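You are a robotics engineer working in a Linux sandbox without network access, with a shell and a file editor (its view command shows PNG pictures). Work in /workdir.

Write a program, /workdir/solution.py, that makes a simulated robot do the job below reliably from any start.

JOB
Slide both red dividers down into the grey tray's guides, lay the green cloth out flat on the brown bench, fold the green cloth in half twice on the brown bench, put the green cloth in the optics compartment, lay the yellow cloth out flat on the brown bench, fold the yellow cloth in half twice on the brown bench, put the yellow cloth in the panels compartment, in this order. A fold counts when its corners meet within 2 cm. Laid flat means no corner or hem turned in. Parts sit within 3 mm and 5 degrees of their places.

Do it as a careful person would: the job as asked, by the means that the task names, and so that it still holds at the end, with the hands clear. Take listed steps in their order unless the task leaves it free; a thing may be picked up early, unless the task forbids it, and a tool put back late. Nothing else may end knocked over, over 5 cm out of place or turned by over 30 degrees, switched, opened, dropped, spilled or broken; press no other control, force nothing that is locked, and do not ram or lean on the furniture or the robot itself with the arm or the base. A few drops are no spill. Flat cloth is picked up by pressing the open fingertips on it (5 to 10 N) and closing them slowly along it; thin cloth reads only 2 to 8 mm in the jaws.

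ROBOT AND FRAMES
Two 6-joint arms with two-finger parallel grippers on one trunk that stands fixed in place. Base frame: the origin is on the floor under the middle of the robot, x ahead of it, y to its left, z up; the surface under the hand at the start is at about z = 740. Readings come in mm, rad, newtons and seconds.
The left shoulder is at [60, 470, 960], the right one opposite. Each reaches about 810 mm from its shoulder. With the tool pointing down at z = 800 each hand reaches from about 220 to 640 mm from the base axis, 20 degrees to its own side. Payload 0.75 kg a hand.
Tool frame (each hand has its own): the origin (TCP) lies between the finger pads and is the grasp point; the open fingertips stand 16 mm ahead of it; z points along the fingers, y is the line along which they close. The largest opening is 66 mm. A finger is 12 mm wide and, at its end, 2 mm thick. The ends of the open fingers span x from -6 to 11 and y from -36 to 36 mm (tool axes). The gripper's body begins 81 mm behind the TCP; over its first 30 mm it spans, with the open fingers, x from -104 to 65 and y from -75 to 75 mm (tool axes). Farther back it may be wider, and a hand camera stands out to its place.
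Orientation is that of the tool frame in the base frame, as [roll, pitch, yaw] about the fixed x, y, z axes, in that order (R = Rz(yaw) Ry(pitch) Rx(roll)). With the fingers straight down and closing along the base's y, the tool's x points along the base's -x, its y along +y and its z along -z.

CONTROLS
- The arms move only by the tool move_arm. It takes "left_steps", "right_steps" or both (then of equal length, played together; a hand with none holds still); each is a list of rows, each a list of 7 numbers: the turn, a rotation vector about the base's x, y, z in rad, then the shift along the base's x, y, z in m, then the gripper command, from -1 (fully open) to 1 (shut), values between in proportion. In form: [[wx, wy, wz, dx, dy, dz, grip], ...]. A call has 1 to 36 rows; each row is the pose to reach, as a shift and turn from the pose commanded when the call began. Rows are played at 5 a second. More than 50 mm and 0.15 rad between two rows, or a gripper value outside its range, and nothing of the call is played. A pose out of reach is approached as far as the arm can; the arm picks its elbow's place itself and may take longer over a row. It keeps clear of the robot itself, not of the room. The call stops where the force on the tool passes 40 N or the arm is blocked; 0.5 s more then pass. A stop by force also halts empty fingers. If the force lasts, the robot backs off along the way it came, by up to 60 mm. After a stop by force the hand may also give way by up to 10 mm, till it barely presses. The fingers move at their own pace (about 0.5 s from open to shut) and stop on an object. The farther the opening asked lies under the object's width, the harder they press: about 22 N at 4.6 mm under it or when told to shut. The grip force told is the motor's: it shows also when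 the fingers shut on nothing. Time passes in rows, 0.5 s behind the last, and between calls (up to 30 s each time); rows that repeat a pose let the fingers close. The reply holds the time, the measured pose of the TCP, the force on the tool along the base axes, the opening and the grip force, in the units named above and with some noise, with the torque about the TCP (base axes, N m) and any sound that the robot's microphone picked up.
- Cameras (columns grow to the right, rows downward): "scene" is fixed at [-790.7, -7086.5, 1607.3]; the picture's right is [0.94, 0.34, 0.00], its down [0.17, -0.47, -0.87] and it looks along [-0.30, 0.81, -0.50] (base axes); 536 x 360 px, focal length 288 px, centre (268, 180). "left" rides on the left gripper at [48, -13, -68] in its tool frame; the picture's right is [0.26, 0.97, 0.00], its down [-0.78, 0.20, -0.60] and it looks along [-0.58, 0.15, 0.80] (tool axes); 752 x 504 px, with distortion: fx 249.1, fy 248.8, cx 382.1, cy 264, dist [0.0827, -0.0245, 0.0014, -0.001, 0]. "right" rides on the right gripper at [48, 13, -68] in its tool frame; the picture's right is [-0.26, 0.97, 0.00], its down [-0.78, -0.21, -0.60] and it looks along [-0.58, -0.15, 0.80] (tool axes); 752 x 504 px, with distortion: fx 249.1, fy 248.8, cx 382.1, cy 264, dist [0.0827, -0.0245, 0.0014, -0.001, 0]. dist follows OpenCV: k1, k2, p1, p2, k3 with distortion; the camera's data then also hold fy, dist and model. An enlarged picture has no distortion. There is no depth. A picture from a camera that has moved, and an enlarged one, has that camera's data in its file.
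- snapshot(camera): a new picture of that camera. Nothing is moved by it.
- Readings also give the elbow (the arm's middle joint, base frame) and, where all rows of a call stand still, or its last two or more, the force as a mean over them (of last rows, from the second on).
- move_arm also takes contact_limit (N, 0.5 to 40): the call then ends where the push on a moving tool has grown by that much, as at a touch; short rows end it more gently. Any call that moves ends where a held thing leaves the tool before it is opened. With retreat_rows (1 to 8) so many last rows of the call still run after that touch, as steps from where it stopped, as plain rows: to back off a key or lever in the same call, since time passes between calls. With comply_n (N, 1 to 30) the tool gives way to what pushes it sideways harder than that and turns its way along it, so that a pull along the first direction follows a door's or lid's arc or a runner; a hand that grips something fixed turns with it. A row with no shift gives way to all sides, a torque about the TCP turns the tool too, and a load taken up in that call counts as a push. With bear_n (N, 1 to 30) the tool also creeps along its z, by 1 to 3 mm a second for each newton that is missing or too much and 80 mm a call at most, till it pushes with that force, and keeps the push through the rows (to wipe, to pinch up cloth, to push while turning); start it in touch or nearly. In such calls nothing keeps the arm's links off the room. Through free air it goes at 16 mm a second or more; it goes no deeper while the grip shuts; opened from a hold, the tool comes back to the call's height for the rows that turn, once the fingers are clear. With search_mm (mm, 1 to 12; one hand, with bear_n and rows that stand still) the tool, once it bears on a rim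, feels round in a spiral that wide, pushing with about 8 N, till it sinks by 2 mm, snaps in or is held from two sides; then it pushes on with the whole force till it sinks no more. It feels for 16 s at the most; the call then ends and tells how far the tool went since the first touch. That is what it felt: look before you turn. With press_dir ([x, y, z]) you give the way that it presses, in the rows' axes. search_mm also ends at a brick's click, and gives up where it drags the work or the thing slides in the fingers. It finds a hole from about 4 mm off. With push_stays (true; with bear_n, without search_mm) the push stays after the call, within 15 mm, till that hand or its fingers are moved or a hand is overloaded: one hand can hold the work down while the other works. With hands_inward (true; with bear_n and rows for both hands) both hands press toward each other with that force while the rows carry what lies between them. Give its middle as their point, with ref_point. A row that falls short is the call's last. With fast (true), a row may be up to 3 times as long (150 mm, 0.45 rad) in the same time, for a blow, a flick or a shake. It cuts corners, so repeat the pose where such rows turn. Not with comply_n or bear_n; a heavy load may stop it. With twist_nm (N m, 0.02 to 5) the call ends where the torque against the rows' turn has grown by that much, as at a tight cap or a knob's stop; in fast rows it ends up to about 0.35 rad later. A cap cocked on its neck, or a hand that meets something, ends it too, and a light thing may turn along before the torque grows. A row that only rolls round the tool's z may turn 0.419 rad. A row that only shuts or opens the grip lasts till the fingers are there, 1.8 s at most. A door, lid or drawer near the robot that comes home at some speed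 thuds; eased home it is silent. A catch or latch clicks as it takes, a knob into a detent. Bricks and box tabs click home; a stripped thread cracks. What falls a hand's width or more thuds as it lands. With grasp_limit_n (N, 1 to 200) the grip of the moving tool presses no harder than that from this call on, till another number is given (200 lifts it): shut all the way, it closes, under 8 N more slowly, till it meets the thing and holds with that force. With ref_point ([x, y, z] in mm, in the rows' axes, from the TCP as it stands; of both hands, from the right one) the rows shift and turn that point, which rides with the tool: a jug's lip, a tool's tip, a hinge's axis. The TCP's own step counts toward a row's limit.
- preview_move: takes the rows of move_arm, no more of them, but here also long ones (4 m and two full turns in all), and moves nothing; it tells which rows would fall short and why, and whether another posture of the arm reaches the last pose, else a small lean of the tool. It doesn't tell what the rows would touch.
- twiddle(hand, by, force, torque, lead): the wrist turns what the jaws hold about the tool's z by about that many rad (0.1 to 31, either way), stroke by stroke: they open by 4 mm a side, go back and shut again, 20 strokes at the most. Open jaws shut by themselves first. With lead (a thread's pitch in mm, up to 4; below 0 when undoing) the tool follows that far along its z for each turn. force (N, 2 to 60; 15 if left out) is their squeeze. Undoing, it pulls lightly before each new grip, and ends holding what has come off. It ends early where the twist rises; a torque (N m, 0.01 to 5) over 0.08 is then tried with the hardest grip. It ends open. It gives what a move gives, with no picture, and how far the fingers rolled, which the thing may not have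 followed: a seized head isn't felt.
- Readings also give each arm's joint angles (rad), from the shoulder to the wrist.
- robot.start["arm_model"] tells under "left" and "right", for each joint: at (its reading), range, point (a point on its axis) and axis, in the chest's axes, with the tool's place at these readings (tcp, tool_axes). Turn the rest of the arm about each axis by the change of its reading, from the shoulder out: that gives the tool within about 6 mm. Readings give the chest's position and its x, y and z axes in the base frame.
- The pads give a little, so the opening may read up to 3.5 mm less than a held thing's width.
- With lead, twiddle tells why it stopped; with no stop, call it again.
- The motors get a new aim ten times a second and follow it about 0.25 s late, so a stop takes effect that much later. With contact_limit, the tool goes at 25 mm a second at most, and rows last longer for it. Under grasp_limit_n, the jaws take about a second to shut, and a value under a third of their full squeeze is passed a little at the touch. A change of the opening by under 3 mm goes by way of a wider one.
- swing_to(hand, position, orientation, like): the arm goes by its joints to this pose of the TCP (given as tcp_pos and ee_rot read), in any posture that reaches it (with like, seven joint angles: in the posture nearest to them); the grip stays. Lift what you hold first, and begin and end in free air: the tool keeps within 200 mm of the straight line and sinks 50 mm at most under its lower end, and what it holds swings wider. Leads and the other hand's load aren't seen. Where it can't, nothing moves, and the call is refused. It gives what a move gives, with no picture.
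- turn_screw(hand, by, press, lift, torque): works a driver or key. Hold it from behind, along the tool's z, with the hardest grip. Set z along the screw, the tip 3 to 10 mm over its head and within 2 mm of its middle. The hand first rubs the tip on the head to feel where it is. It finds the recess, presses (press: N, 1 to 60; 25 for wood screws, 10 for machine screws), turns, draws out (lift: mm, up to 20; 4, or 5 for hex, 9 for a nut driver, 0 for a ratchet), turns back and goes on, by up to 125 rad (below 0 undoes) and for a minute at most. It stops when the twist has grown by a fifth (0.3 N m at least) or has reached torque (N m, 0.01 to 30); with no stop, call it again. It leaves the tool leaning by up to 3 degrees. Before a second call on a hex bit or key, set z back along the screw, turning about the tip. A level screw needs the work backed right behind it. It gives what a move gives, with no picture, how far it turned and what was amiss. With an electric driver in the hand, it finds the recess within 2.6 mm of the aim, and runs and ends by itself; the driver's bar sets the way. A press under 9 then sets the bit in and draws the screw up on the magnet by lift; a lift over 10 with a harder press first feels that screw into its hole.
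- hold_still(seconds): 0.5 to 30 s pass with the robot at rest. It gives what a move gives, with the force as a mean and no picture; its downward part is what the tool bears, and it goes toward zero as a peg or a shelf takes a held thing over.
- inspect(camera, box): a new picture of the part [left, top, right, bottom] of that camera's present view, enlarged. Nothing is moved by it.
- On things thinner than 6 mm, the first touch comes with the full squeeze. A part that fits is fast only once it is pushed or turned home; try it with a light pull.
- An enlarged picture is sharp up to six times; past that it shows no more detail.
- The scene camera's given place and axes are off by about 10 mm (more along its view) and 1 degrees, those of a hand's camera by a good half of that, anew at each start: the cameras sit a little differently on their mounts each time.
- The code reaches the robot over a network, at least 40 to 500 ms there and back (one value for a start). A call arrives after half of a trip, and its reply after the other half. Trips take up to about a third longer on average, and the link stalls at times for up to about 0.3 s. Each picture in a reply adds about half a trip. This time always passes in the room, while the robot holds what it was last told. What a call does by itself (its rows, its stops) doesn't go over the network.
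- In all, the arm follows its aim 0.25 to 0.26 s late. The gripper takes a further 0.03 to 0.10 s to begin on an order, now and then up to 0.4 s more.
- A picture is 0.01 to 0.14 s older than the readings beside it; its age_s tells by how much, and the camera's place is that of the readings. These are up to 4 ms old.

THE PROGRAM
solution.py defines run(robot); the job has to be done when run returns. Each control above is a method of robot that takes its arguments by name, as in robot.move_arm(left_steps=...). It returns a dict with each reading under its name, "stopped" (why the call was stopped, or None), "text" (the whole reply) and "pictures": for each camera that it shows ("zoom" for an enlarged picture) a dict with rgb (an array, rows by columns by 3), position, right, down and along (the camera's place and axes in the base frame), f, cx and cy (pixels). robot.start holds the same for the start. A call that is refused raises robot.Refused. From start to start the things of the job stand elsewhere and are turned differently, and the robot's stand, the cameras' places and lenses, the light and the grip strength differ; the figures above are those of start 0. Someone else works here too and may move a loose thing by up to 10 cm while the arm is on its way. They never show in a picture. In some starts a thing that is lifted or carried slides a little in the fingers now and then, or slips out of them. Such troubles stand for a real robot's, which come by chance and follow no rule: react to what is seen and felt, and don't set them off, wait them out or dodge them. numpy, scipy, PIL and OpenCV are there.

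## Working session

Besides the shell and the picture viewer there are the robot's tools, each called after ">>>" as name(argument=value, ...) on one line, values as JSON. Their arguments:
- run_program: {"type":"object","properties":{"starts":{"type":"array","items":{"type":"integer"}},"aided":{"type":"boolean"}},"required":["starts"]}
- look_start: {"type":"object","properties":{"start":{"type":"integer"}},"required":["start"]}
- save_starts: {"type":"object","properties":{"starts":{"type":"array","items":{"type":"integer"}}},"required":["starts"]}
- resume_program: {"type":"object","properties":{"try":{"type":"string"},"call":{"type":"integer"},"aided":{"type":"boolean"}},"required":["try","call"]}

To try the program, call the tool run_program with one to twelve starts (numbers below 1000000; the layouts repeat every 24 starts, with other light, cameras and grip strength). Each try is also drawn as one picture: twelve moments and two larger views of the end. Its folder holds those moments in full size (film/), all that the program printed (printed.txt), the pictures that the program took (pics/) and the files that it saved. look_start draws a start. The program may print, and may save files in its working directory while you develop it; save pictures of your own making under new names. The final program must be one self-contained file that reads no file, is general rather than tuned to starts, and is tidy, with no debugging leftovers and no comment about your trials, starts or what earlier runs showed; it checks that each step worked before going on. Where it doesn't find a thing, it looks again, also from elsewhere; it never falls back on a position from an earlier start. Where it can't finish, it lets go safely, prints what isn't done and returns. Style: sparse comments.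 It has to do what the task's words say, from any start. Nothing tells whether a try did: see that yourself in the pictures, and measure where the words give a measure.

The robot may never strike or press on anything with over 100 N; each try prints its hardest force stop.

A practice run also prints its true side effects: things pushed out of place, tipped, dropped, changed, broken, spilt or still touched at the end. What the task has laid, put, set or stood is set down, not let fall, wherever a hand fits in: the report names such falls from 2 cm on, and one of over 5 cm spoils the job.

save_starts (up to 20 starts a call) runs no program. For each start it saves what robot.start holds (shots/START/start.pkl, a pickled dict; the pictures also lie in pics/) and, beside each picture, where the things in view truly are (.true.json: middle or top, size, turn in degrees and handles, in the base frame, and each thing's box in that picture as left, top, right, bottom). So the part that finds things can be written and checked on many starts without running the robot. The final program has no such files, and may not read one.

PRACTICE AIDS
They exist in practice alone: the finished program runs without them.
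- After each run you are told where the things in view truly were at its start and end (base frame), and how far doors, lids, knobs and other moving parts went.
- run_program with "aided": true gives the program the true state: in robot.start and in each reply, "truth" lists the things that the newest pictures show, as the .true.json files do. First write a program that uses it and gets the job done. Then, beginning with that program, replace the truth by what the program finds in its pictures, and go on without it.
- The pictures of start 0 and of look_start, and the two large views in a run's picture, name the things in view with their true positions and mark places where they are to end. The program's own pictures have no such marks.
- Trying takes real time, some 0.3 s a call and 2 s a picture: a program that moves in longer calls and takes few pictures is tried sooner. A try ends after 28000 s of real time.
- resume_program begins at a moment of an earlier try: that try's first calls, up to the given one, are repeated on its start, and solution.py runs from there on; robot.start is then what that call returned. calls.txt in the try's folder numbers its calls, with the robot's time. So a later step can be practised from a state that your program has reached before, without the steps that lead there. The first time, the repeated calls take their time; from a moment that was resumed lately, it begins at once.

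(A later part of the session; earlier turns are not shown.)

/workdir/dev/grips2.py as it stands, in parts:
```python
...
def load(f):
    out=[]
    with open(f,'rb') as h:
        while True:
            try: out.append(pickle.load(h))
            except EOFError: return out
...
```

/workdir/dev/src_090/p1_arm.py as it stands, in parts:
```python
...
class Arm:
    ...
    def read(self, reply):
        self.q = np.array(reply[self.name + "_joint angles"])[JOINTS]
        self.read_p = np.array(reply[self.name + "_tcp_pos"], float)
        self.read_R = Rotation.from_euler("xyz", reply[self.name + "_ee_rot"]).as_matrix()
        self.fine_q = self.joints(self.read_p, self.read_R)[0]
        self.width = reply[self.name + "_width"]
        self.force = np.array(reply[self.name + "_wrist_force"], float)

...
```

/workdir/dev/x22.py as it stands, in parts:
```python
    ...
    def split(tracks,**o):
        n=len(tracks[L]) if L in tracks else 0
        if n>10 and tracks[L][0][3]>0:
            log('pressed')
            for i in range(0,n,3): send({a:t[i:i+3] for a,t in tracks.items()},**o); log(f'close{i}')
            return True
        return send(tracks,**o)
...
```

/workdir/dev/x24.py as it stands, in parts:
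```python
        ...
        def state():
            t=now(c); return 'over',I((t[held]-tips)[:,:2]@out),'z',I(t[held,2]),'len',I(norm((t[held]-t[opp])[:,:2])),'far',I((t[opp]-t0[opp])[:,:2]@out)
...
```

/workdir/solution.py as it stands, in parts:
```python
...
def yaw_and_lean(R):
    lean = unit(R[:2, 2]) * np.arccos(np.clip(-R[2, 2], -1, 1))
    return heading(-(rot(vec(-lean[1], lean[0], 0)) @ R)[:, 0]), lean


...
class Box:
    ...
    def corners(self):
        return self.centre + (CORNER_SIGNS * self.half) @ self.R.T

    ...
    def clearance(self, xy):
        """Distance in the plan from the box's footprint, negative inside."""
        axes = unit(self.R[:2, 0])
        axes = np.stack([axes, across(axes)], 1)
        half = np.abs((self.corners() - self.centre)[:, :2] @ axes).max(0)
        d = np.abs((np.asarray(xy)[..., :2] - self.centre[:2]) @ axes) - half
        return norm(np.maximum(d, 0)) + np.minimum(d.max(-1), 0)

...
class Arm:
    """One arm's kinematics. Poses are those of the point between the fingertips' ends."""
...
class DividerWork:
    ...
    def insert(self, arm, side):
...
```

```bash
cd /workdir && cat src/p7_sheet.py dev/dbg.py dev/x32.py dev/x37.py dev/sum.sh dev/seg.sh dev/f2.sh
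```

```text
CLOTH_SIDE = 262.0


class Tip:
    """A point that stands out of a silhouette."""

    def __init__(self, index, xy, outward, angle):
        self.index, self.xy, self.outward, self.angle, self.held = index, xy, outward, angle, False
        # Where a fold crosses a hem the outline is blunt; a corner is square or sharper.
        self.trust = 0.5 * np.clip((2.2 - angle) / 0.55, 0.1, 1)


class Sheet:
    """A cloth's silhouette on the bench, with its outline anticlockwise at every mm."""

    def __init__(self, views, colour, tray, centre, reach=380.0, cell=1.5, height=2.0):
        self.views, self.colour, self.plan = views, colour, Plan(centre, reach, cell)
        cloth, bare = np.zeros((2,) + self.plan.xy.shape[:2], bool)
        on_tray = tray.clearance(self.plan.xy) < 4
        for view in views:
            masks, laid = view.masks(), self.plan.lookup(view, height)
            cloth |= laid(masks[colour])
            bare |= laid(masks["wood"] & ~masks[colour]) | on_tray & laid(~masks[colour] & ~view.fingers(3))
        parts = blobs(opened(cloth & ~bare, 1), 300 / cell ** 2)
        if not parts:
            raise Failure(f"the {colour} cloth isn't in sight")
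        self.mask = parts[0]
        self.outline = evenly_spaced(self.plan.world(max(contours(self.mask, cv2.RETR_EXTERNAL), key=len)[::-1]))
        self.sure = sample(grown(bare, 5 / cell), self.plan.cells(self.outline))
        self.points = self.plan.xy[self.mask]
        self.centre, self.cover = self.points.mean(0), len(self.points) * (cell / CLOTH_SIDE) ** 2

    def tips(self, *first):
        """The outline's convex points: those of the indices given, then the sharpest first."""
        loop, tips = self.outline, []
        chords = [(np.roll(loop, span, 0) - loop, np.roll(loop, -span, 0) - loop) for span in (14, 28)]
        angles = np.mean([(heading(back) - heading(on)) % (2 * np.pi) for back, on in chords], 0)
        for i in [*first, *np.argsort(angles)]:
            if angles[i] > 2.5 and len(tips) > 2:
                break
            if all(abs(wrap(i - tip.index, len(loop))) > 35 for tip in tips):
                tips.append(Tip(i, loop[i], -unit(unit(chords[1][0][i]) + unit(chords[1][1][i])), angles[i]))
        return tips

    def waviness(self, a, b):
        """How far the outline strays from the straight line, from one tip on to another."""
        part = np.roll(self.outline, -a.index, 0)[:(b.index - a.index) % len(self.outline)]
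        return np.abs((part - a.xy) @ across(unit(b.xy - a.xy))).max()

    def measures(self):
        """The corners of its quadrangle, the sides' lengths, and how far the outline keeps off each corner."""
        corners = quadrangle(self.outline)
        return corners, norm(np.roll(corners, -1, 0) - corners), norm(self.outline[:, None] - corners).min(0)

    def edge(self, index):
        """A point of the outline, and the way out of the cloth there."""
        before, point, after = self.outline[(index + np.array([-10, 0, 10])) % len(self.outline)]
        return point, across(unit(before - after))

    def rim_seen(self, view):
        """Where a view shows the cloth's edge against the bench."""
        masks = view.masks()
        pixels = np.vstack([np.zeros((0, 2))] + contours(masks[self.colour]))
        keep = sample(grown(masks["wood"] & ~masks[self.colour], 4) & ~view.fingers(5), pixels) & view.shows(pixels, 3)
        return view.on_plane(pixels[keep], 2.0)[:, :2]

    def motion_seen(self, views, xy, radius, spread, shift=(0.0, 0.0)):
        """How the outline round this point has moved, as a function of points, and how well it fits then."""
        points = np.vstack([self.rim_seen(view) for view in views])
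        points = points[norm(points - xy - shift) < radius]
        points = points[np.unique(np.rint(points / 1.5), axis=0, return_index=True)[1]]
        normals = across(unit(np.roll(self.outline, 3, 0) - np.roll(self.outline, -3, 0)))
        x = start = np.r_[shift, 0]

        def undone(y):
            return xy + (points - xy - y[:2]) @ rot_z(y[2])[:2, :2]

        for scale in (16, 8, 4, 2, 1.5) if len(points) > 15 else ():
            nearest = norm(undone(x)[:, None] - self.outline).argmin(1)
            x = robust_fit(lambda y: ((undone(y) - self.outline[nearest]) * normals[nearest]).sum(1), x, spread,
                           scale, start, 20 / len(points) * max(1, scale / 3) ** 2, steps=2)
        misfit = np.median(norm(undone(x) - self.outline[nearest])) if len(points) > 15 else np.inf
        trace("motion", x[:2], np.degrees(x[2]), misfit, len(points))  #dbg
        return lambda point: xy + x[:2] + rot_z(x[2])[:2, :2] @ (point - xy), misfit


def evenly_spaced(loop):
    loop = gaussian_filter1d(loop, 1.0, axis=0, mode="wrap")
    loop = np.vstack([loop, loop[:1]])
    way = np.r_[0, np.cumsum(norm(np.diff(loop, axis=0)))]
    at = np.arange(0, way[-1])
    return np.stack([np.interp(at, way, loop[:, 0]), np.interp(at, way, loop[:, 1])], 1)


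def quadrangle(outline):
    """The corners of the four lines that follow an outline best: far left, near left, near right, far right."""
    centre, yaw, half = rectangle(outline)
    if abs(yaw) > np.pi / 4:
        yaw, half = wrap(yaw, np.pi / 2), half[::-1]
    lines = []
    for k in range(4):
        normal = direction(yaw + k * np.pi / 2)
        along, out = (outline - centre) @ across(normal), (outline - centre) @ normal
        keep = (np.abs(along) < 0.85 * half[1 - k % 2]) & (out > 0.6 * half[k % 2])
        x = vec(half[k % 2], 0)
        for scale in (10, 4, 2):
            x = robust_fit(lambda y: out[keep] - y[0] - y[1] * along[keep], x, [50, 0.3], scale, prior=x)
        lines.append(np.r_[normal - x[1] * across(normal), x[0]])
    return np.array([centre + np.linalg.solve([a[:2], b[:2]], [a[2], b[2]]) for a, b in zip(lines, lines[1:] + lines[:1])])


def overshoot(outline, corners):
    """How far an outline stands out of a quadrangle."""
    return ((corners - outline[:, None]) * across(unit(np.roll(corners, -1, 0) - corners))).sum(2).max()


def hang_length(view, colour, top):
    """How far a cloth hangs below the point that holds it."""
    parts = blobs(view.masks()[colour], 60)
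    if not parts:
        raise Failure(f"the {colour} cloth isn't in sight")
    rays, facing = view.rays(np.vstack(contours(parts[0]))) @ view.R.T, unit((top - view.p) * [1, 1, 0])
    points = view.p + rays * ((top - view.p) @ facing / np.maximum(rays @ facing, 1e-3))[:, None]
    return top[2] - points[:, 2].min()
import pickle as _pk, time as _tm, os as _os
np.set_printoptions(precision=2, suppress=True, linewidth=200)
_LOG = {"t": 0.0, "n": 0, "t0": _tm.time(), "pics": 0, "out": None, "truth": None}
def trace(*a):
    if _LOG["out"] is None: _LOG["out"] = open(_os.environ.get("TRACE", "out.txt"), "a")
    print(f"[{_LOG['t']:.0f}s c{_LOG['n']} r{_tm.time()-_LOG['t0']:.0f}]", *[round(float(x), 2) if isinstance(x, (float, np.floating)) else x for x in a], file=_LOG["out"], flush=True)
def _rec(*a):
    with open("rec.pkl", "ab") as f: _pk.dump(a, f)
def trace_call(steps, options):
    _rec("call", steps, options)
def trace_reply(m, reply):
    _LOG["t"] = reply["time_s"]; _LOG["n"] += 1
    _rec("reply", {k: v for k, v in reply.items() if k != "pictures"})
    if reply["stopped"]: trace("STOP", reply["stopped"][:110])
    for line in reply["text"].splitlines():
        if "sound" in line or "heard" in line or "short" in line or "reach" in line: trace("TEXT", line[:200])
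def trace_view(view, reply, tag):
    _LOG["n"] += 1; _LOG["pics"] += 1; _LOG["truth"] = reply.get("truth")
    view.id = _LOG["n"]
    _rec("view", _LOG["n"], tag, view.arm.name, dict(K=view.K, dist=view.dist, told=view.told, p=view.p, R=view.R, q=view.arm.q, width=view.width, mount=view.arm.mount), reply.get("truth"))
def truth(name):
    return [t for t in _LOG["truth"] or [] if t["name"] == name]
def trace_image(name, im):
    cv2.imwrite(f"d_{_LOG['n']:04d}_{name}.png", im)
def trace_box(view, *boxes):
    im = view.rgb[..., ::-1].copy()
    for box, col in zip(boxes[::-1], [(0, 255, 0), (255, 200, 0)]):
        c = box.corners()
        for i, j in box.outline(view.p):
            px = view.project(np.linspace(c[i], c[j], 20)); cv2.polylines(im, [np.rint(px * 16).astype(np.int32)], False, col, 1, cv2.LINE_AA, 4)
    cv2.imwrite(f"d_{_LOG['n']:04d}_box.jpg", im)
def true_cloth(colour):
    t = truth(colour + ' cloth')
    return (np.array(t[0]['own_corners']) + _LOG.get('off', 0), t[0]['lies_open'], t[0]['top_z']) if t else None
def trace_truth(tag, colour):
    t = true_cloth(colour)
    trace(tag, *([(t[0] - [0, 0, 740]).round().astype(int).tolist(), t[1], t[2] - 740] if t else ['no truth']))
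def trace_cloth(work, tag):
    if not _LOG.get('aided'): return
    c = work.cell
    arms = [a for a in c.arms if a.opening == 0] or c.arms
    c.snap(arms[0])
    trace_truth(tag + ' ' + ' '.join(f"{a.name[0]}{(a.tip - [0, 0, 740]).round().astype(int).tolist()}w{a.width}" for a in arms), work.colour)
def trace_sheet(work, sh):
    ims = []
    for v in sh.views:
        px = v.project(raised(sh.plan.xy, 2)).astype(np.float32)
        ims.append(cv2.remap(v.rgb[..., ::-1], px[..., 0], px[..., 1], cv2.INTER_LINEAR))
    im = np.max(ims, 0).copy()
    cv2.polylines(im, [np.rint(sh.plan.cells(sh.outline)).astype(np.int32)], True, (255, 255, 255), 1)
    for t in sh.tips()[:7]: cv2.circle(im, tuple(int(x) for x in sh.plan.cells(t.xy)), int(2 + 8 * t.trust), (0, 0, 255), 1)
    t = true_cloth(work.colour)
    if t:
        for p in t[0]: cv2.drawMarker(im, tuple(int(x) for x in sh.plan.cells(p)), (255, 0, 0), cv2.MARKER_CROSS, 7, 1)
    cx, cy = np.clip(sh.plan.cells(sh.centre).astype(int), 150, im.shape[0] - 150)
    cv2.imwrite(f"d_{_LOG['n']:04d}_sheet.jpg", np.rot90(im[cy - 150:cy + 150, cx - 150:cx + 150][::-1], 1))
    try:
        q = quadrangle(sh.outline)
        trace(f"look {work.colour} area {sh.cover:.3f} sure {sh.sure.mean():.2f} sides", sh.measures()[1].round(), 'gaps', norm(sh.outline[:, None] - q).min(0).round(1), q.round().astype(int).tolist())
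    except Exception as e: trace('look', sh.cover, repr(e))
    trace_truth('   truth', work.colour)
def trace_start(robot, c):
    b = [t for t in robot.start.get('truth', []) if t['name'] == 'brown bench']
    _LOG['aided'] = 'truth' in robot.start
    if b: _LOG['off'] = np.r_[c.scene.bench.centre[:2] - b[0]['top'][:2], 0]
    _pk.dump(({a.name: (a.errors, a.mount, a.told_mount) for a in c.arms}, [(b.centre, b.R, b.half) for b in (c.scene.bench, c.scene.tray)], _LOG.get('off')), open('state.pkl', 'wb'))
class _Proxy:
    def __init__(s, robot, start): s.r, s.start = robot, start
    def __getattr__(s, k): return getattr(s.r, k)
def resumed(robot, base):
    st = int(base.split('start')[-1])
    c = Cell(_Proxy(robot, _pk.load(open(f'/workdir/shots/{st}/start.pkl', 'rb'))))
    arms, boxes, _LOG['off'] = _pk.load(open(f'/workdir/runs/{base}/state.pkl', 'rb'))
    _LOG['aided'] = True
    if _LOG['off'] is None: _LOG['off'] = 0
    for a in c.arms:
        a.errors, a.mount, a.told_mount = arms[a.name]; a.read(robot.start); a.aimed = a.fine_q
        a.opening = 0 if a.width < 14 else a.width
    c.scene = Scene.__new__(Scene); c.scene.bench, c.scene.tray = [Box(*b) for b in boxes]
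    _pk.dump((arms, boxes, _LOG['off']), open('state.pkl', 'wb'))
    return c
def next_job():
    L = open('/workdir/dev/queue.txt').read().splitlines()
    open('/workdir/dev/queue.txt', 'w').write('\n'.join(L[1:]))
    return L[0]
def result(*a):
    print(_os.path.basename(_os.getcwd()), *a, file=open('/workdir/dev/results.txt', 'a'), flush=True)

def I(a): return np.rint(a).astype(int).tolist()
def spread_of(colour):
    t = true_cloth(colour)
    if t is None: return 'no truth'
    p = t[0]; d = norm(p[:, None] - p)
    return f"max {d.max():.0f} pairs {np.sort(d[np.triu_indices(4, 1)])[:2].round()} open {t[1]} top {t[2] - 740}"

def trace_failure(f):
    import traceback
    trace("FAIL", f, '<', ' '.join(f"{x.name}" for x in traceback.extract_tb(f.__traceback__)[1:]))
def lay_variant(work, way, far, near): return way

def trace_miss(h, grips):
    for a in grips:
        if not h.holds(a): trace_image('miss', h.cell.snap(a).rgb[..., ::-1])
def work_on(c, colour, where):
    w = ClothWork.__new__(ClothWork)
    w.cell, w.colour, w.hands, w.edge, w.where, w.marks = c, colour, Hands(c), c.scene.bench.corners()[:, 0].min(), vec(*where), []
    w.random = np.random.default_rng(0); w.best, w.stale, w.missed, w.touches = 0.0, 0, 0, []
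    return w
def watch(c, arm, target, height=260, back=330):
    pose=c.viewpoint(arm, raised(target, 20), height=height, back=back); old=c.rest_pose
    c.rest_pose=lambda a: pose if a is arm else old(a)
    def shot(tag, where=target, r=110):
        pts=np.vstack([raised(np.array(where)[:2]+r*direction(np.arange(8)*np.pi/4),z) for z in (0,50)])
        trace_image('w'+tag, c.snap(arm, pts).rgb[..., ::-1])
    return shot

def trace_watch(work, tag, r=130):
    if not _LOG.get('watch'): return
    c = work.cell; arm = c.left if c.left.opening else c.right; p = c.other(arm).tip
    pose = c.viewpoint(arm, p - 50 * UP, height=260, back=330)
    c.go({arm: pose}, rest=1)
    trace_image('w' + tag, c.snap(arm, np.vstack([raised(p[:2] + r * direction(np.arange(8) * np.pi / 4), z) for z in (0, p[2] - 740)])).rgb[..., ::-1])

def pairs_of(colour):
    t = true_cloth(colour)
    if t is None: return 'no truth'
    p = t[0]; o = np.argsort(-p[:, 1]); a, b = (p[sorted(k, key=lambda i: p[i, 2])] for k in (o[:2], o[2:]))
    return f"L{I(a[1] - a[0])} R{I(b[1] - b[0])}"

SQ = dict(inset=24, extra=6)
def flat_of(colour):
    t = true_cloth(colour)
    if t is None: return 'no truth'
    p = t[0]; return f"dt {norm(p[0] - p[2]) - norm(p[1] - p[3]):.0f} z {I(p[:, 2] - 740)} open {t[1]} top {t[2] - 740}"

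def trace_close(work, sheet):
    c = work.cell; k = quadrangle(sheet.outline)[1]
    trace_image('close', c.snap(c.left, ring(k + [20, -20], 60)).rgb[..., ::-1])

def trace_both(work, tag):
    if not _LOG.get('aided') or not SQ.get('pics', 1): return
    for a in work.cell.arms: trace_image(tag + a.name[0], work.cell.snap(a).rgb[..., ::-1])
MOST_STEPS = 26
def run(robot):
    global P
    job = next_job(); P = dict(where=(415, 0), colour='green', do='q12s', comp=0); P.update(eval('dict(' + job + ')')); SQ.update(P.get('sq', {}))
    trace(job, _tm.strftime('%T'))
    c = resumed(robot, P['base']); w = work_on(c, P['colour'], P['where']); out = []
    sheet = w.look(230 if '1' in P['do'] or 'q' in P['do'] else 190)
    try:
        for d in P['do']:
            if d == 'q':
                out += [flat_of(w.colour)]; w.square_up(sheet); sheet = w.look(); out += ['Q', flat_of(w.colour)]
            if d == '1':
                w.first_fold(sheet); sheet = w.look(190); out += ['F1', is_folded(sheet, 1), pairs_of(w.colour)]
            if d == '2':
                w.second_fold(sheet); sheet = w.look(140); trace_close(w, sheet); out += ['F2', is_folded(sheet, 2), spread_of(w.colour)]
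            if d == 's':
                w.stow(sheet, P['comp']); out += ['stow', w.lies_stowed(P['comp']), spread_of(w.colour)]
            if d == 'r':
                w.run(P['comp']); out += ['run', spread_of(w.colour)]
    except Failure as f: trace_failure(f); out += [f]
    trace('RES', *out, _tm.strftime('%T')); result(job, '|', *out)
#!/bin/bash
cd /workdir; for r in runs/$1_*; do echo "== $r $(grep -c 'look green' $r/out.txt) $(grep -c 'look yellow' $r/out.txt) $(tail -n 1 $r/out.txt | cut -d']' -f1)"; grep -E "${2:-RES|FAIL|CRASH|Error|Failure}" $r/out.txt | sed -e 's/np.float64(\([^)]*\))/\1/g' -e 's/ r[0-9]*\]/]/' -e 's/, /,/g' | cut -c1-${3:-150}; done
#!/bin/bash
# seg.sh RUN from to [width]
awk -v a=$2 -v b=$3 '{ if (match($0,/ c[0-9]+ /)) n=substr($0,RSTART+2,RLENGTH-3)+0; if (n>=a && n<=b) print }' /workdir/runs/$1/out.txt | sed -e 's/np.float64(\([^)]*\))/\1/g' -e 's/^\[[0-9]*s \(c[0-9]*\) r[0-9]*\]/\1/' -e 's/, /,/g' | cut -c1-${4:-190}
#!/bin/bash
r=$(ls -td /workdir/runs/*_start* | head -1); date; echo $r
cut -c1-${1:-200} $r/out.txt | grep -v " motion " | tail -n +4 | head -${2:-40}
python /workdir/dev/mont.py 3 600 $(ls $r/d_*{hang,laid,close,miss}* 2>/dev/null) $(ls $r/d_*sheet* | tail -${3:-1})
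```

```bash
cd /workdir && dev/seg.sh 090_start0 185 212 220 | head -40; echo ...; dev/seg.sh 090_start0 335 370 220 | head -40; echo; dev/seg.sh 090_start2 200 224 220 | head -30
```

```text
c185 stretch 214.55 212.69 2.2 3.0
c187 laid 1.0 l[585,106,13]w2.2 r[584,-104,14]w3.0 [[608,-101,10],[547,-126,14],[436,13,9],[575,117,39]] 0.42 39.0
c192 look green area 0.471 sure 1.00 sides [215. 205.  94. 248.] gaps [ 9.6  4.9 20.9  7.1] [[609,140],[436,11],[559,-153],[641,-106]]
c192    truth [[605,-94,3],[556,-123,19],[436,13,9],[570,113,35]] 0.45 35.0
c192 pair 0.34 [([599.0,117.0],38,0.31),([478.0,7.0],44,1.0)]
c197 closed [([0.7,-5.3,6.0],13.3),([4.0,0.1,5.1],3.3)]
c198 took [('l',12.9,-54,0.6),('r',2.2,36,0.45)]
c199 took l[594,117,11]w12.9 r[478,3,13]w2.2 [[593,-90,3],[543,-116,19],[449,7,14],[562,133,10]] 0.39 28.0
c200 lifted 1 [-46.  -9.  81.] 162.37 12.6 2.2
c203 stretch 184.05 182.76 12.6 2.2
c205 laid 1.0 l[586,92,13]w12.6 r[583,-91,14]w2.2 [[449,-1,25],[392,-107,1],[560,-104,11],[550,86,15]] 0.46 29.0
c210 look green area 0.479 sure 1.00 sides [280.  61. 217. 221.] gaps [28.4  1.8  7.5  1.7] [[623,109],[393,-51],[388,-111],[605,-111]]
c210    truth [[449,-1,25],[392,-107,1],[564,-101,9],[560,75,31]] 0.49 31.0
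c210 no way 0.42 [([595.0,-98.0],38,0.8),([430.0,-52.0],44,0.5)]
c210 no way 0.42 [([430.0,-52.0],44,0.5),([595.0,-98.0],38,0.8)]
c210 no way 0.35 [([422.0,-80.0],44,0.25),([595.0,-98.0],38,0.8)]
c210 no way 0.19 [([595.0,-98.0],38,0.8),([422.0,-80.0],44,0.25)]
c210 pair 0.14 [([430.0,-52.0],44,0.5),([592.0,82.0],38,0.25)]
...
c338 closed [([1.7,2.6,3.7],3.3)]
c339 took [('l',1.9,104,0.45)]
c342 hang 360.0 [360,230,-16,227]
c348 look green area 0.512 sure 1.00 sides [225. 401. 231.  60.] gaps [ 0.8 12.2 34.6 10.4] [[506,140],[408,342],[293,-41],[488,82]]
c348    truth [[320,-14,15],[505,105,1],[410,329,12],[418,142,1]] 0.52 18.0
c348 no way 0.4 [([478.0,123.0],44,0.22),([408.0,315.0],38,0.51)]
c348 pair 0.3 [([338.0,17.0],44,0.85),([478.0,123.0],44,0.22)]
c354 closed [([-2.3,-5.2,4.0],1.9),([4.3,2.0,4.2],2.6)]
c355 took [('l',1.9,-25,0.3),('r',2.6,71,0.3)]
c356 took l[470,119,14]w1.9 r[339,16,17]w2.6 [[325,-27,28],[501,108,32],[439,313,5],[420,143,1]] 0.42 43.0
c357 lifted 1 [-52.  25. 123.] 166.87 1.9 2.6
c359 stretch 168.85 166.94 1.9 2.6
c361 laid 1.0 l[588,86,13]w1.9 r[584,-79,22]w2.2 [[600,-121,23],[615,107,12],[397,47,6],[448,-75,24]] 0.54 30.0
c366 look green area 0.591 sure 1.00 sides [245. 175. 189. 194.] gaps [1.1 8.1 7.6 2.8] [[630,108],[385,95],[428,-75],[617,-86]]
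c366    truth [[628,-112,10],[621,106,3],[397,47,6],[448,-75,24]] 0.59 32.0
c366 no way 1.4 [([628.0,101.0],32.0,1.0),([400.0,85.0],32.0,1.0)]
c366 no way 0.42 [([624.0,-100.0],32.0,1.0),([636.0,97.0],32.0,1.0)]
c366 no way 0.39 [([403.0,79.0],38,0.95),([621.0,-102.0],38,0.68)]
c366 no way 0.39 [([621.0,-102.0],38,0.68),([403.0,79.0],38,0.95)]
c366 no way 0.33 [([403.0,79.0],38,0.95),([629.0,97.0],38,0.35)]
c366 no way 0.33 [([629.0,97.0],38,0.35),([403.0,79.0],38,0.95)]
c366 no way 0.19 [([621.0,-102.0],38,0.68),([629.0,97.0],38,0.35)]
c366 no way 0.19 [([629.0,97.0],38,0.35),([621.0,-102.0],38,0.68)]

c205 look green area 0.482 sure 1.00 sides [186. 238. 173. 181.] gaps [19.3 56.4 12.4 23.4] [[485,156],[308,101],[396,-120],[536,-18]]
c205    truth [[397,70,1],[406,-112,12],[422,30,2],[454,83,1]] 0.46 35.0
c205 pair 0.51 [([463.0,-51.0],44,0.43),([451.0,113.0],44,0.88)]
c209 closed [([0.1,-1.9,4.1],1.4),([0.8,4.9,3.9],8.4)]
c210 took [('l',1.4,-107,0.3),('r',2.4,68,0.3)]
c211 took l[448,118,13]w1.4 r[459,-51,14]w2.4 [[396,74,1],[407,-112,3],[421,30,4],[451,82,1]] 0.41 34.0
c212 lifted 1 [   4. -111.   65.] 169.22 1.4 2.4
c215 stretch 182.04 179.58 1.4 2.4
c217 laid 1.0 l[546,124,12]w1.4 r[548,-54,13]w2.4 [[409,121,14],[474,-116,1],[461,-91,1],[465,159,1]] 0.44 29.0
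c222 look green area 0.512 sure 1.00 sides [157. 236. 129. 263.] gaps [25.9  3.  15.  10.8] [[548,177],[405,114],[460,-115],[585,-83]]
c222    truth [[404,119,9],[478,-115,1],[463,-96,1],[458,158,1]] 0.49 28.0
c222 pair 0.19 [([442.0,96.0],44,0.79),([494.0,-79.0],44,0.15)]
```

```bash
cd /workdir && dev/sum.sh 090 'RES|FAIL|CRASH|Error|Failure' 140 | head -120
```

```text
== runs/090_start0 26 2 [1092s c560 r1971
[850s c422] FAIL the right hand doesn't hold the cloth < spread lay take check_hold
[1085s c556] RES flat dt 4 z [1,8,4,1] open 0.99 top 8.0
[1089s c559] FAIL the cloth has moved < first_fold take shift
[1092s c560] FAIL the green cloth doesn't stay folded < run
== runs/090_start11 24 10 [1232s c689 r2281
[804s c471] RES flat dt 6 z [5,1,4,1] open 1.0 top 9.0
[832s c488] RES F1 L[9,5,3] R[-2,-5,0]
[863s c507] RES F2 raw max 17 pairs [6. 7.] open 0.27 top 20.0
[879s c515] RES F2 max 16 pairs [5. 7.] open 0.27 top 19.0
[932s c536] RES stow max 13 pairs [5. 9.] open 0.24 top 36.0 [-1,-9]
[1099s c623] RES flat dt 5 z [5,8,4,9] open 1.0 top 10.0
[1131s c642] RES F1 L[1,2,2] R[1,4,7]
[1163s c662] RES F2 raw max 23 pairs [ 3. 16.] open 0.26 top 20.0
[1180s c670] RES F2 max 22 pairs [ 4. 15.] open 0.26 top 20.0
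[1232s c689] RES stow max 23 pairs [2. 8.] open 0.26 top 27.0 [13,-2]
== runs/090_start2 26 2 [912s c499 r1401
[384s c197] FAIL the left hand doesn't hold the cloth < spread lay check_hold
[696s c367] RES flat dt 12 z [1,11,6,2] open 0.99 top 11.0
[700s c370] FAIL the cloth has moved < first_fold take shift
[706s c374] RES flat dt 12 z [1,11,6,2] open 0.99 top 11.0
[710s c377] FAIL the cloth has moved < first_fold take shift
[717s c381] RES undone 1 max 374 pairs [259. 260.] open 0.99 top 11.0 L[261,-29,10] R[258,-30,4]
[762s c408] RES flat dt 10 z [1,12,7,5] open 0.99 top 12.0
[765s c411] FAIL the cloth has moved < first_fold take shift
[772s c415] RES flat dt 10 z [1,12,7,5] open 0.99 top 12.0
[775s c418] FAIL the cloth has moved < first_fold take shift
[782s c422] RES undone 1 max 373 pairs [251. 263.] open 0.99 top 12.0 L[262,-20,11] R[261,-34,2]
[876s c477] RES flat dt 0 z [10,10,16,1] open 0.98 top 16.0
[879s c480] FAIL the cloth has moved < first_fold take shift
[886s c484] RES undone 1 max 364 pairs [255. 256.] open 0.98 top 16.0 L[261,-28,0] R[254,-26,15]
[912s c499] FAIL the green cloth doesn't stay folded < run
== runs/090_start4 10 11 [869s c450 r1468
[165s c89] FAIL no divider can be taken
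[438s c232] RES flat dt -2 z [10,4,1,1] open 0.99 top 10.0
[471s c249] RES F1 L[0,3,2] R[3,1,4]
[502s c267] RES F2 raw max 88 pairs [4. 8.] open 0.25 top 33.0
[520s c275] RES F2 max 88 pairs [3. 7.] open 0.24 top 33.0
[564s c294] RES stow max 22 pairs [ 2. 13.] open 0.26 top 34.0 [13,5]
[738s c383] RES flat dt 3 z [2,1,4,1] open 1.0 top 8.0
[774s c402] RES F1 L[3,1,2] R[-4,9,1]
[806s c421] RES F2 raw max 89 pairs [3. 4.] open 0.26 top 25.0
[823s c429] RES F2 max 92 pairs [3. 7.] open 0.26 top 23.0
[869s c450] RES stow max 93 pairs [4. 5.] open 0.26 top 25.0 [-12,-5]
== runs/090_start5 26 2 [1141s c518 r2003
[281s c134] FAIL the green cloth is out of reach < spread lift_by_tip
[288s c138] FAIL the green cloth is out of reach < spread lift_by_tip
[746s c324] FAIL the left hand doesn't hold the cloth < spread lay check_hold
[974s c427] RES flat dt 10 z [1,16,5,1] open 0.98 top 16.0
[978s c429] FAIL the cloth has moved < first_fold take shift
[985s c433] RES flat dt 10 z [1,16,5,1] open 0.98 top 16.0
[990s c435] FAIL the cloth has moved < first_fold take shift
[997s c439] RES undone 1 max 368 pairs [250. 257.] open 0.98 top 16.0 L[250,-6,11] R[262,-6,0]
[1141s c518] FAIL the green cloth doesn't stay folded < run
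== runs/090_start7 20 28 [1851s c938 r3675
[391s c202] RES flat dt 8 z [1,8,6,1] open 1.0 top 8.0
[423s c221] RES undone 1 max 269 pairs [3. 5.] open 0.46 top 25.0 L[0,-3,4] R[0,-3,0]
[720s c365] RES flat dt 14 z [4,3,1,4] open 0.99 top 10.0
[751s c383] RES F1 L[2,-3,2] R[-1,-1,3]
[780s c400] RES F2 raw max 26 pairs [ 5. 11.] open 0.26 top 34.0
[797s c408] RES F2 max 24 pairs [4. 9.] open 0.27 top 32.0
[847s c429] RES stow max 26 pairs [5. 6.] open 0.26 top 36.0 [16,-1]
[1031s c518] RES flat dt 7 z [1,1,1,7] open 0.97 top 12.0
[1062s c536] RES F1 L[2,-8,7] R[2,-5,2]
[1082s c547] FAIL the lower half has moved < second_fold
[1095s c556] RES undone 2 max 261 pairs [39. 72.] open 0.53 top 31.0 L[-11,-37,6] R[52,48,11]
[1228s c627] RES flat dt 9 z [1,1,1,8] open 0.99 top 8.0
[1258s c644] RES F1 L[0,-10,7] R[1,-6,1]
[1278s c655] FAIL the lower half has moved < second_fold
[1291s c664] RES undone 2 max 262 pairs [46. 72.] open 0.53 top 29.0 L[-16,-43,4] R[54,47,3]
[1484s c766] RES flat dt 18 z [6,1,1,10] open 0.99 top 10.0
[1525s c784] RES undone 1 max 277 pairs [12. 28.] open 0.5 top 23.0 L[-2,11,3] R[-12,24,8]
[1851s c938] FAIL the yellow cloth doesn't stay folded < run
```

```bash
cd /workdir && dev/seg.sh 090_start11 200 472 200 | grep -E "look|pair|laid|truth|apart" | cut -c1-170 | head -90
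```

```text
c201 look green area 0.750 sure 1.00 sides [184. 241. 216. 267.] gaps [4.8 0.5 2.4 5.7] [[469,140],[288,110],[296,-131],[512,-124]]
c201    truth [[509,-124,2],[313,-144,1],[337,115,2],[469,139,1]] 0.75 18.0
c201 pair 2.24 [([296.0,104.0],32.0,1.0),([305.0,-137.0],32.0,1.0)]
c216 laid -1.0 l[305,126,7]w2.7 r[306,-123,8]w1.6 [[513,-93,1],[307,-124,7],[338,135,5],[397,84,1]] 0.62 32.0
c221 look green area 0.641 sure 1.00 sides [225. 263. 221. 149.] gaps [ 1.9 13.2  3.4  4.1] [[488,54],[284,150],[294,-113],[514,-93]]
c221    truth [[513,-93,1],[320,-118,1],[339,134,7],[397,84,1]] 0.64 24.0
c221 pair 2.21 [([297.0,128.0],32.0,1.0),([302.0,-98.0],32.0,1.0)]
c233 laid 1.0 l[523,119,14]w2.7 r[520,-115,15]w2.7 [[305,-103,1],[514,-130,0],[516,128,1],[360,156,1]] 0.75 30.0
c238 look green area 0.820 sure 1.00 sides [200. 263. 234. 249.] gaps [1.4 4.1 7.  0.5] [[553,121],[356,154],[300,-103],[533,-128]]
c238    truth [[305,-103,1],[506,-128,1],[510,129,1],[360,156,1]] 0.8 16.0
c238 pair 2.45 [([530.0,-114.0],32.0,1.0),([546.0,120.0],32.0,1.0)]
c251 laid 1.0 l[520,120,13]w2.0 r[522,-112,17]w2.0 [[308,-119,1],[519,-121,1],[491,128,1],[343,145,2]] 0.77 30.0
c256 look green area 0.831 sure 1.00 sides [198. 263. 245. 250.] gaps [6.9 3.6 7.3 4.9] [[536,126],[338,141],[303,-119],[548,-123]]
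c256    truth [[308,-119,1],[519,-121,1],[492,129,1],[343,145,2]] 0.78 30.0
c256 pair 2.23 [([539.0,-106.0],32.0,1.0),([535.0,119.0],32.0,1.0)]
c269 laid 1.0 l[521,114,16]w2.0 r[520,-114,17]w2.3 [[305,-114,1],[511,-125,4],[498,125,1],[349,147,2]] 0.76 30.0
c274 look green area 0.828 sure 1.00 sides [199. 263. 238. 252.] gaps [1.9 3.1 6.5 1.9] [[542,121],[345,145],[300,-114],[538,-130]]
c274    truth [[305,-114,1],[509,-130,1],[496,128,2],[349,147,2]] 0.8 17.0
c274 pair 2.0 [([318.0,-107.0],32.0,1.0),([528.0,-122.0],32.0,1.0)]
c289 laid 1.0 l[523,99,14]w0.8 r[523,-98,12]w1.6 [[524,98,11],[509,-100,31],[279,-87,7],[277,109,1]] 0.81 31.0
c294 look green area 0.879 sure 1.00 sides [264. 227. 261. 227.] gaps [7.9 3.6 3.7 0.7] [[538,116],[274,107],[277,-120],[538,-111]]
c294    truth [[540,107,1],[531,-87,18],[278,-87,6],[277,109,1]] 0.87 20.0
c294 pair 2.06 [([292.0,-110.0],32.0,1.0),([525.0,-105.0],32.0,1.0)]
c311 laid -1.0 l[303,119,11]w2.0 r[306,-112,8]w1.6 [[521,-113,1],[322,-110,7],[303,138,25],[509,151,1]] 0.81 25.0
c316 look green area 0.837 sure 1.00 sides [212. 251. 231. 264.] gaps [4.3 1.7 5.  8.5] [[505,153],[294,136],[297,-116],[528,-111]]
c316    truth [[521,-111,1],[328,-111,2],[327,138,21],[505,152,1]] 0.82 21.0
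c316 pair 1.89 [([300.0,121.0],32.0,1.0),([306.0,-100.0],32.0,1.0)]
c339 laid -1.0 l[303,123,6]w2.0 r[311,-118,11]w1.6 [[524,-100,1],[329,-123,1],[321,139,1],[498,160,1]] 0.81 23.0
c344 look green area 0.853 sure 1.00 sides [213. 259. 231. 263.] gaps [5.1 2.9 1.4 7.1] [[495,162],[283,138],[299,-121],[530,-98]]
c344    truth [[524,-100,1],[331,-120,1],[316,141,9],[495,161,1]] 0.84 15.0
c344 pair 2.59 [([293.0,124.0],32.0,1.0),([307.0,-108.0],32.0,1.0)]
c357 laid 1.0 l[517,118,13]w2.3 r[519,-114,14]w2.0 [[307,-133,5],[533,-120,1],[533,131,1],[304,129,2]] 0.86 29.0
c362 look green area 0.901 sure 1.00 sides [231. 263. 237. 257.] gaps [1.  4.2 8.3 2.1] [[530,134],[299,127],[301,-136],[538,-123]]
c362    truth [[307,-133,5],[532,-118,1],[537,128,1],[304,129,2]] 0.87 26.0
c362 pair 1.97 [([536.0,-107.0],32.0,1.0),([532.0,119.0],32.0,1.0)]
c377 laid 1.0 l[521,115,15]w2.3 r[524,-112,15]w2.3 [[311,-124,5],[524,-114,22],[523,121,12],[328,138,2]] 0.81 36.0
c382 look green area 0.902 sure 1.00 sides [232. 264. 240. 256.] gaps [3.1 4.1 8.3 2.7] [[556,124],[324,137],[304,-126],[544,-132]]
c382    truth [[311,-124,6],[543,-111,4],[533,123,1],[328,138,2]] 0.86 28.0
c382 pair 1.94 [([538.0,-115.0],32.0,1.0),([550.0,114.0],32.0,1.0)]
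c397 laid 1.0 l[519,120,16]w2.0 r[522,-118,15]w2.3 [[311,-139,6],[523,-116,23],[510,128,0],[307,122,2]] 0.85 29.0
c402 look green area 0.911 sure 1.00 sides [231. 262. 240. 264.] gaps [1.  3.7 7.  4.2] [[535,129],[304,121],[306,-141],[545,-135]]
c402    truth [[311,-139,6],[540,-113,4],[506,129,1],[307,122,2]] 0.88 15.0
c402 pair 2.5 [([535.0,-118.0],32.0,1.0),([529.0,117.0],32.0,1.0)]
c415 laid 1.0 l[518,118,13]w2.0 r[522,-115,12]w2.0 [[310,-145,6],[522,-109,20],[509,126,4],[304,118,2]] 0.83 25.0
c420 look green area 0.873 sure 1.00 sides [216. 265. 242. 253.] gaps [9.  4.8 9.  4. ] [[514,122],[299,117],[303,-148],[544,-129]]
c420    truth [[310,-145,6],[538,-110,3],[499,131,1],[304,118,2]] 0.85 16.0
c420 pair 1.92 [([533.0,-113.0],32.0,1.0),([517.0,118.0],32.0,1.0)]
c433 laid 1.0 l[519,116,17]w1.6 r[520,-114,12]w2.3 [[309,-148,5],[521,-107,20],[508,126,13],[307,115,2]] 0.82 27.0
c438 look green area 0.860 sure 1.00 sides [217. 265. 241. 243.] gaps [10.3  5.1 11.   3.4] [[517,114],[301,113],[300,-152],[540,-129]]
c438    truth [[309,-148,5],[539,-115,12],[503,129,1],[307,115,2]] 0.84 22.0
c438 pair 2.06 [([313.0,100.0],32.0,1.0),([314.0,-136.0],32.0,1.0)]
c457 laid 1.0 l[520,122,15]w1.2 r[522,-120,15]w2.0 [[522,-130,26],[309,-145,1],[274,115,4],[522,131,14]] 0.9 37.0
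c462 look green area 1.006 sure 1.00 sides [266. 264. 257. 260.] gaps [ 2.9  4.8 10.9  3.3] [[535,132],[269,112],[300,-150],[557,-128]]
c462    truth [[551,-131,5],[309,-145,1],[274,115,4],[538,129,1]] 0.98 11.0
c465 apart 9.93 9.93
c466 apart 9.93 6.52
c467 apart 9.93 2.49
c471 look green area 1.022 sure 1.00 sides [266. 264. 262. 263.] gaps [3.  3.4 7.2 4.5] [[536,133],[271,112],[298,-151],[559,-129]]
c471    truth [[552,-132,5],[301,-147,1],[275,115,4],[538,131,1]] 1.0 9.0
```

```bash
cd /workdir && cat > dev/laystat.py <<'E'
import re,glob,ast,numpy as np
L=[]
for r in sorted(glob.glob('runs/0[5-9]*_start*')):
    try: lines=open(r+'/out.txt').read().splitlines()
    except: continue
    hem=None
    for i,l in enumerate(lines):
        if ' pair ' in l: hem=', 32.0,' in l
        m=re.search(r'laid 1.0 l(\[.*?\])w\S+ r(\[.*?\])w',l)
        if m and hem is False:
            a,b=map(ast.literal_eval,m.groups())
            for k in lines[i+1:i+4]:
                m2=re.search(r'look \w+ area (\S+) .* (\[\[.*\]\])',k)
                if m2:
                    t=[x for x in lines[i+1:i+5] if '   truth [[' in x]
                    if not t: break
                    c=np.array(ast.literal_eval(re.search(r'(\[\[.*\]\])',t[0]).group(1)))
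                    L.append((r[5:],(a[0]+b[0])/2,a[1]-b[1],(a[0]+b[0])/2-c[:,0].min(),float(m2.group(1)),b[1]-c[:,1].min()))
                    break
A=np.array([l[1:] for l in L]); print(len(A))
print('len pct',np.percentile(A[:,2],[10,25,50,75,90,95,100]))
for lo,hi in ((100,170),(170,200),(200,250),(250,400)):
    s=A[(A[:,1]>=lo)&(A[:,1]<hi)]
    print(lo,hi,len(s),np.percentile(s[:,2],[10,50,75,90,100]).round(),'cover',np.percentile(s[:,3],[10,50,90]).round(2),'right overhang',np.percentile(s[:,4],[50,90]))
E
python dev/laystat.py
```

```text
96
len pct [ 63.75  121.75  142.5   186.    209.75  212.625 266.5  ]
100 170 2 [ 87. 132. 161. 178. 189.] cover [0.33 0.45 0.56] right overhang [39.  43.8]
170 200 23 [ 41. 172. 188. 212. 224.] cover [0.28 0.51 0.77] right overhang [30.  48.6]
200 250 36 [ 80. 175. 202. 211. 214.] cover [0.34 0.57 0.83] right overhang [18.  44.5]
250 400 35 [ 79. 136. 146. 178. 266.] cover [0.38 0.47 0.59] right overhang [16.  56.4]
```

```bash
cd /workdir && cat > dev/bodygap.py <<'E'
import sys,pickle,numpy as np
sys.path.insert(0,'/workdir')
exec(open('/workdir/solution.py').read().split('def run(robot)')[0])
run=sys.argv[1]; st=int(run.split('start')[-1])%24
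start=pickle.load(open(f'/workdir/shots/{st}/start.pkl','rb'))
arms=[Arm(n,start) for n in('left','right')]
A,boxes,off=pickle.load(open(f'/workdir/runs/{run}/state.pkl','rb'))
for a in arms: a.errors,a.mount,a.told_mount=A[a.name]
bench,tray=[Box(*b) for b in boxes]
print(tray.centre,tray.corners()[:,1].max())
f=open(f'/workdir/runs/{run}/rec.pkl','rb'); n=0
body=np.array([[x,y,z] for x in(-104,-50,0,65) for y in(-75,-35,0,35,75) for z in(-97,-127)],float)
while True:
    try: r=pickle.load(f)
    except EOFError: break
    if r[0]=='view': n=r[1]
    if r[0]=='reply':
        n+=1
        for a in arms:
            a.read(r[1]); tip,R=a.pose
            P=tip+body@R.T
            g=np.maximum(tray.clearance(P),P[:,2]-740-48)
            if g.min()<float(sys.argv[2]) and n>int(sys.argv[3]): print(n,int(r[1]['time_s']),a.name,(tip-[0,0,740]).round(),'yaw',round(np.degrees(yaw_and_lean(R)[0])),'lean',yaw_and_lean(R)[1].round(2),'gap',g.min().round(),'pt',body[g.argmin()],(P[g.argmin()]-[0,0,740]).round(),a.force)
E
python dev/bodygap.py 090_start0 12 100 | head -30; python dev/bodygap.py 090_start2 12 100 | head
```

```text
[ 526.21819066 -260.04048307  757.        ] -165.87633737124293
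116 208 right [ 583. -103.   15.] yaw 69 lean [0.37 0.45] gap 1.0 pt [ 65.  75. -97.] [ 465. -167.   49.] [-1.4  0.9  2. ]
118 210 right [ 598. -113.   14.] yaw 68 lean [0.38 0.44] gap -0.0 pt [ 65.  75. -97.] [ 478. -176.   48.] [-4.  -1.8  1.1]
132 246 right [ 584. -101.   14.] yaw 58 lean [0.37 0.55] gap 2.0 pt [ 65.  35. -97.] [ 495. -176.   50.] [-3.1 -0.4  0.2]
134 247 right [ 595. -103.   15.] yaw 58 lean [0.37 0.55] gap 2.0 pt [ 65.  35. -97.] [ 505. -177.   50.] [-3.6 -1.6  1.5]
154 285 right [ 581. -106.   14.] yaw 73 lean [0.36 0.46] gap -2.0 pt [ 65.  75. -97.] [ 466. -177.   46.] [-1.1 -1.   1.1]
156 287 right [ 592. -107.   16.] yaw 73 lean [0.37 0.46] gap -1.0 pt [ 65.  75. -97.] [ 477. -178.   47.] [-3.  -0.4  0.9]
186 359 right [ 584. -104.   14.] yaw 17 lean [0.37 0.51] gap -13.0 pt [ 65. -75. -97.] [ 520. -225.   35.] [-3.3  0.7  2.4]
188 361 right [ 599. -107.   19.] yaw 16 lean [0.39 0.51] gap -10.0 pt [ 65. -75. -97.] [ 534. -228.   38.] [-3.8 -2.   1.5]
204 402 right [583. -91.  14.] yaw 81 lean [0.37 0.62] gap -13.0 pt [ 65.  75. -97.] [ 477. -179.   29.] [-9.1 -2.5  5. ]
206 404 right [590. -87.  16.] yaw 81 lean [0.36 0.62] gap -10.0 pt [ 65.  75. -97.] [ 484. -176.   30.] [-9.5 -3.   4.5]
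227 444 right [ 583. -102.   16.] yaw 46 lean [0.37 0.46] gap 9.0 pt [ 65. -75. -97.] [ 565. -234.   57.] [-1.9  2.5  1.7]
229 445 right [ 597. -114.   14.] yaw 45 lean [0.38 0.45] gap 8.0 pt [ 65. -75. -97.] [ 578. -245.   56.] [-3.7 -1.2  1.2]
290 579 right [ 583. -101.   14.] yaw 72 lean [0.37 0.54] gap -8.0 pt [ 65.  75. -97.] [ 468. -174.   40.] [-2.7  0.2  1.9]
292 581 right [ 598. -109.   15.] yaw 72 lean [0.37 0.53] gap -7.0 pt [ 65.  75. -97.] [ 483. -181.   41.] [-5.1 -1.5  0.2]
326 652 right [ 585. -101.   18.] yaw 65 lean [0.38 0.46] gap 7.0 pt [ 65.  75. -97.] [ 464. -159.   52.] [1.1 4.1 0.7]
328 654 right [ 599. -115.   15.] yaw 64 lean [0.38 0.44] gap 3.0 pt [ 65.  75. -97.] [ 477. -170.   51.] [-4.3 -1.5  1.4]
360 737 right [584. -79.  22.] yaw 123 lean [0.4  0.72] gap -31.0 pt [ 65.  75. -97.] [ 536. -209.   17.] [-15.   -6.   13.2]
362 739 right [593. -75.  23.] yaw 123 lean [0.41 0.72] gap -30.0 pt [ 65.  75. -97.] [ 546. -206.   18.] [-11.4  -5.1  10.2]
396 809 right [ 582. -103.   14.] yaw 1 lean [0.37 0.45] gap -7.0 pt [ 65. -75. -97.] [ 495. -208.   41.] [-2.3  1.1  1.4]
398 811 right [ 597. -113.   15.] yaw 0 lean [0.38 0.44] gap -7.0 pt [ 65. -75. -97.] [ 508. -215.   41.] [-5.  -1.4  2.3]
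446 896 right [ 583. -106.   13.] yaw 70 lean [0.37 0.46] gap -2.0 pt [ 65.  75. -97.] [ 466. -172.   46.] [-2.7  0.1  1. ]
448 897 right [ 596. -111.   15.] yaw 69 lean [0.37 0.45] gap 0.0 pt [ 65.  75. -97.] [ 478. -176.   48.] [-3.9 -2.1  1.2]
463 935 right [583. -99.  13.] yaw 118 lean [0.36 0.56] gap -19.0 pt [ 65.  75. -97.] [ 527. -225.   29.] [-2.5 -0.6  1.2]
465 936 right [ 595. -102.   15.] yaw 118 lean [0.37 0.55] gap -17.0 pt [ 65.  75. -97.] [ 538. -227.   31.] [-3.4 -1.6  0.6]
[ 488.10460915 -211.54310498  757.        ] -117.0892651265544
152 300 right [547. -56.  12.] yaw 72 lean [0.34 0.49] gap -3.0 pt [ 65.  75. -97.] [ 432. -127.   45.] [0.  3.  0.8]
154 302 right [564. -65.  14.] yaw 71 lean [0.35 0.48] gap -1.0 pt [ 65.  75. -97.] [ 448. -134.   47.] [-2.9 -2.1  0.6]
200 393 right [406. -67.   9.] yaw 59 lean [0.01 0.44] gap 9.0 pt [ 65. -75. -97.] [ 436. -194.   57.] [0.4 0.5 2. ]
201 395 right [405. -75.   7.] yaw 59 lean [0.   0.44] gap 7.0 pt [ 65. -75. -97.] [ 436. -201.   55.] [ 2.3  2.5 -0.6]
216 429 right [548. -54.  13.] yaw 65 lean [0.3  0.63] gap -3.0 pt [ 65.  75. -97.] [ 433. -124.   45.] [-3.   0.4  0.9]
218 430 right [558. -58.  15.] yaw 65 lean [0.3  0.63] gap -0.0 pt [ 65.  75. -97.] [ 442. -127.   48.] [-8.7 -4.9  5.8]
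233 463 right [550. -56.  14.] yaw 61 lean [0.31 0.63] gap -4.0 pt [ 65. -75. -97.] [ 564. -190.   44.] [-3.3  0.   2.1]
235 465 right [561. -60.  15.] yaw 61 lean [0.31 0.62] gap -3.0 pt [ 65. -75. -97.] [ 574. -195.   45.] [-2.7 -1.1  2.2]
252 500 right [548. -57.  14.] yaw 96 lean [0.3  0.55] gap -13.0 pt [ 65.  75. -97.] [ 462. -163.   35.] [-1.4  0.7  0.9]
```

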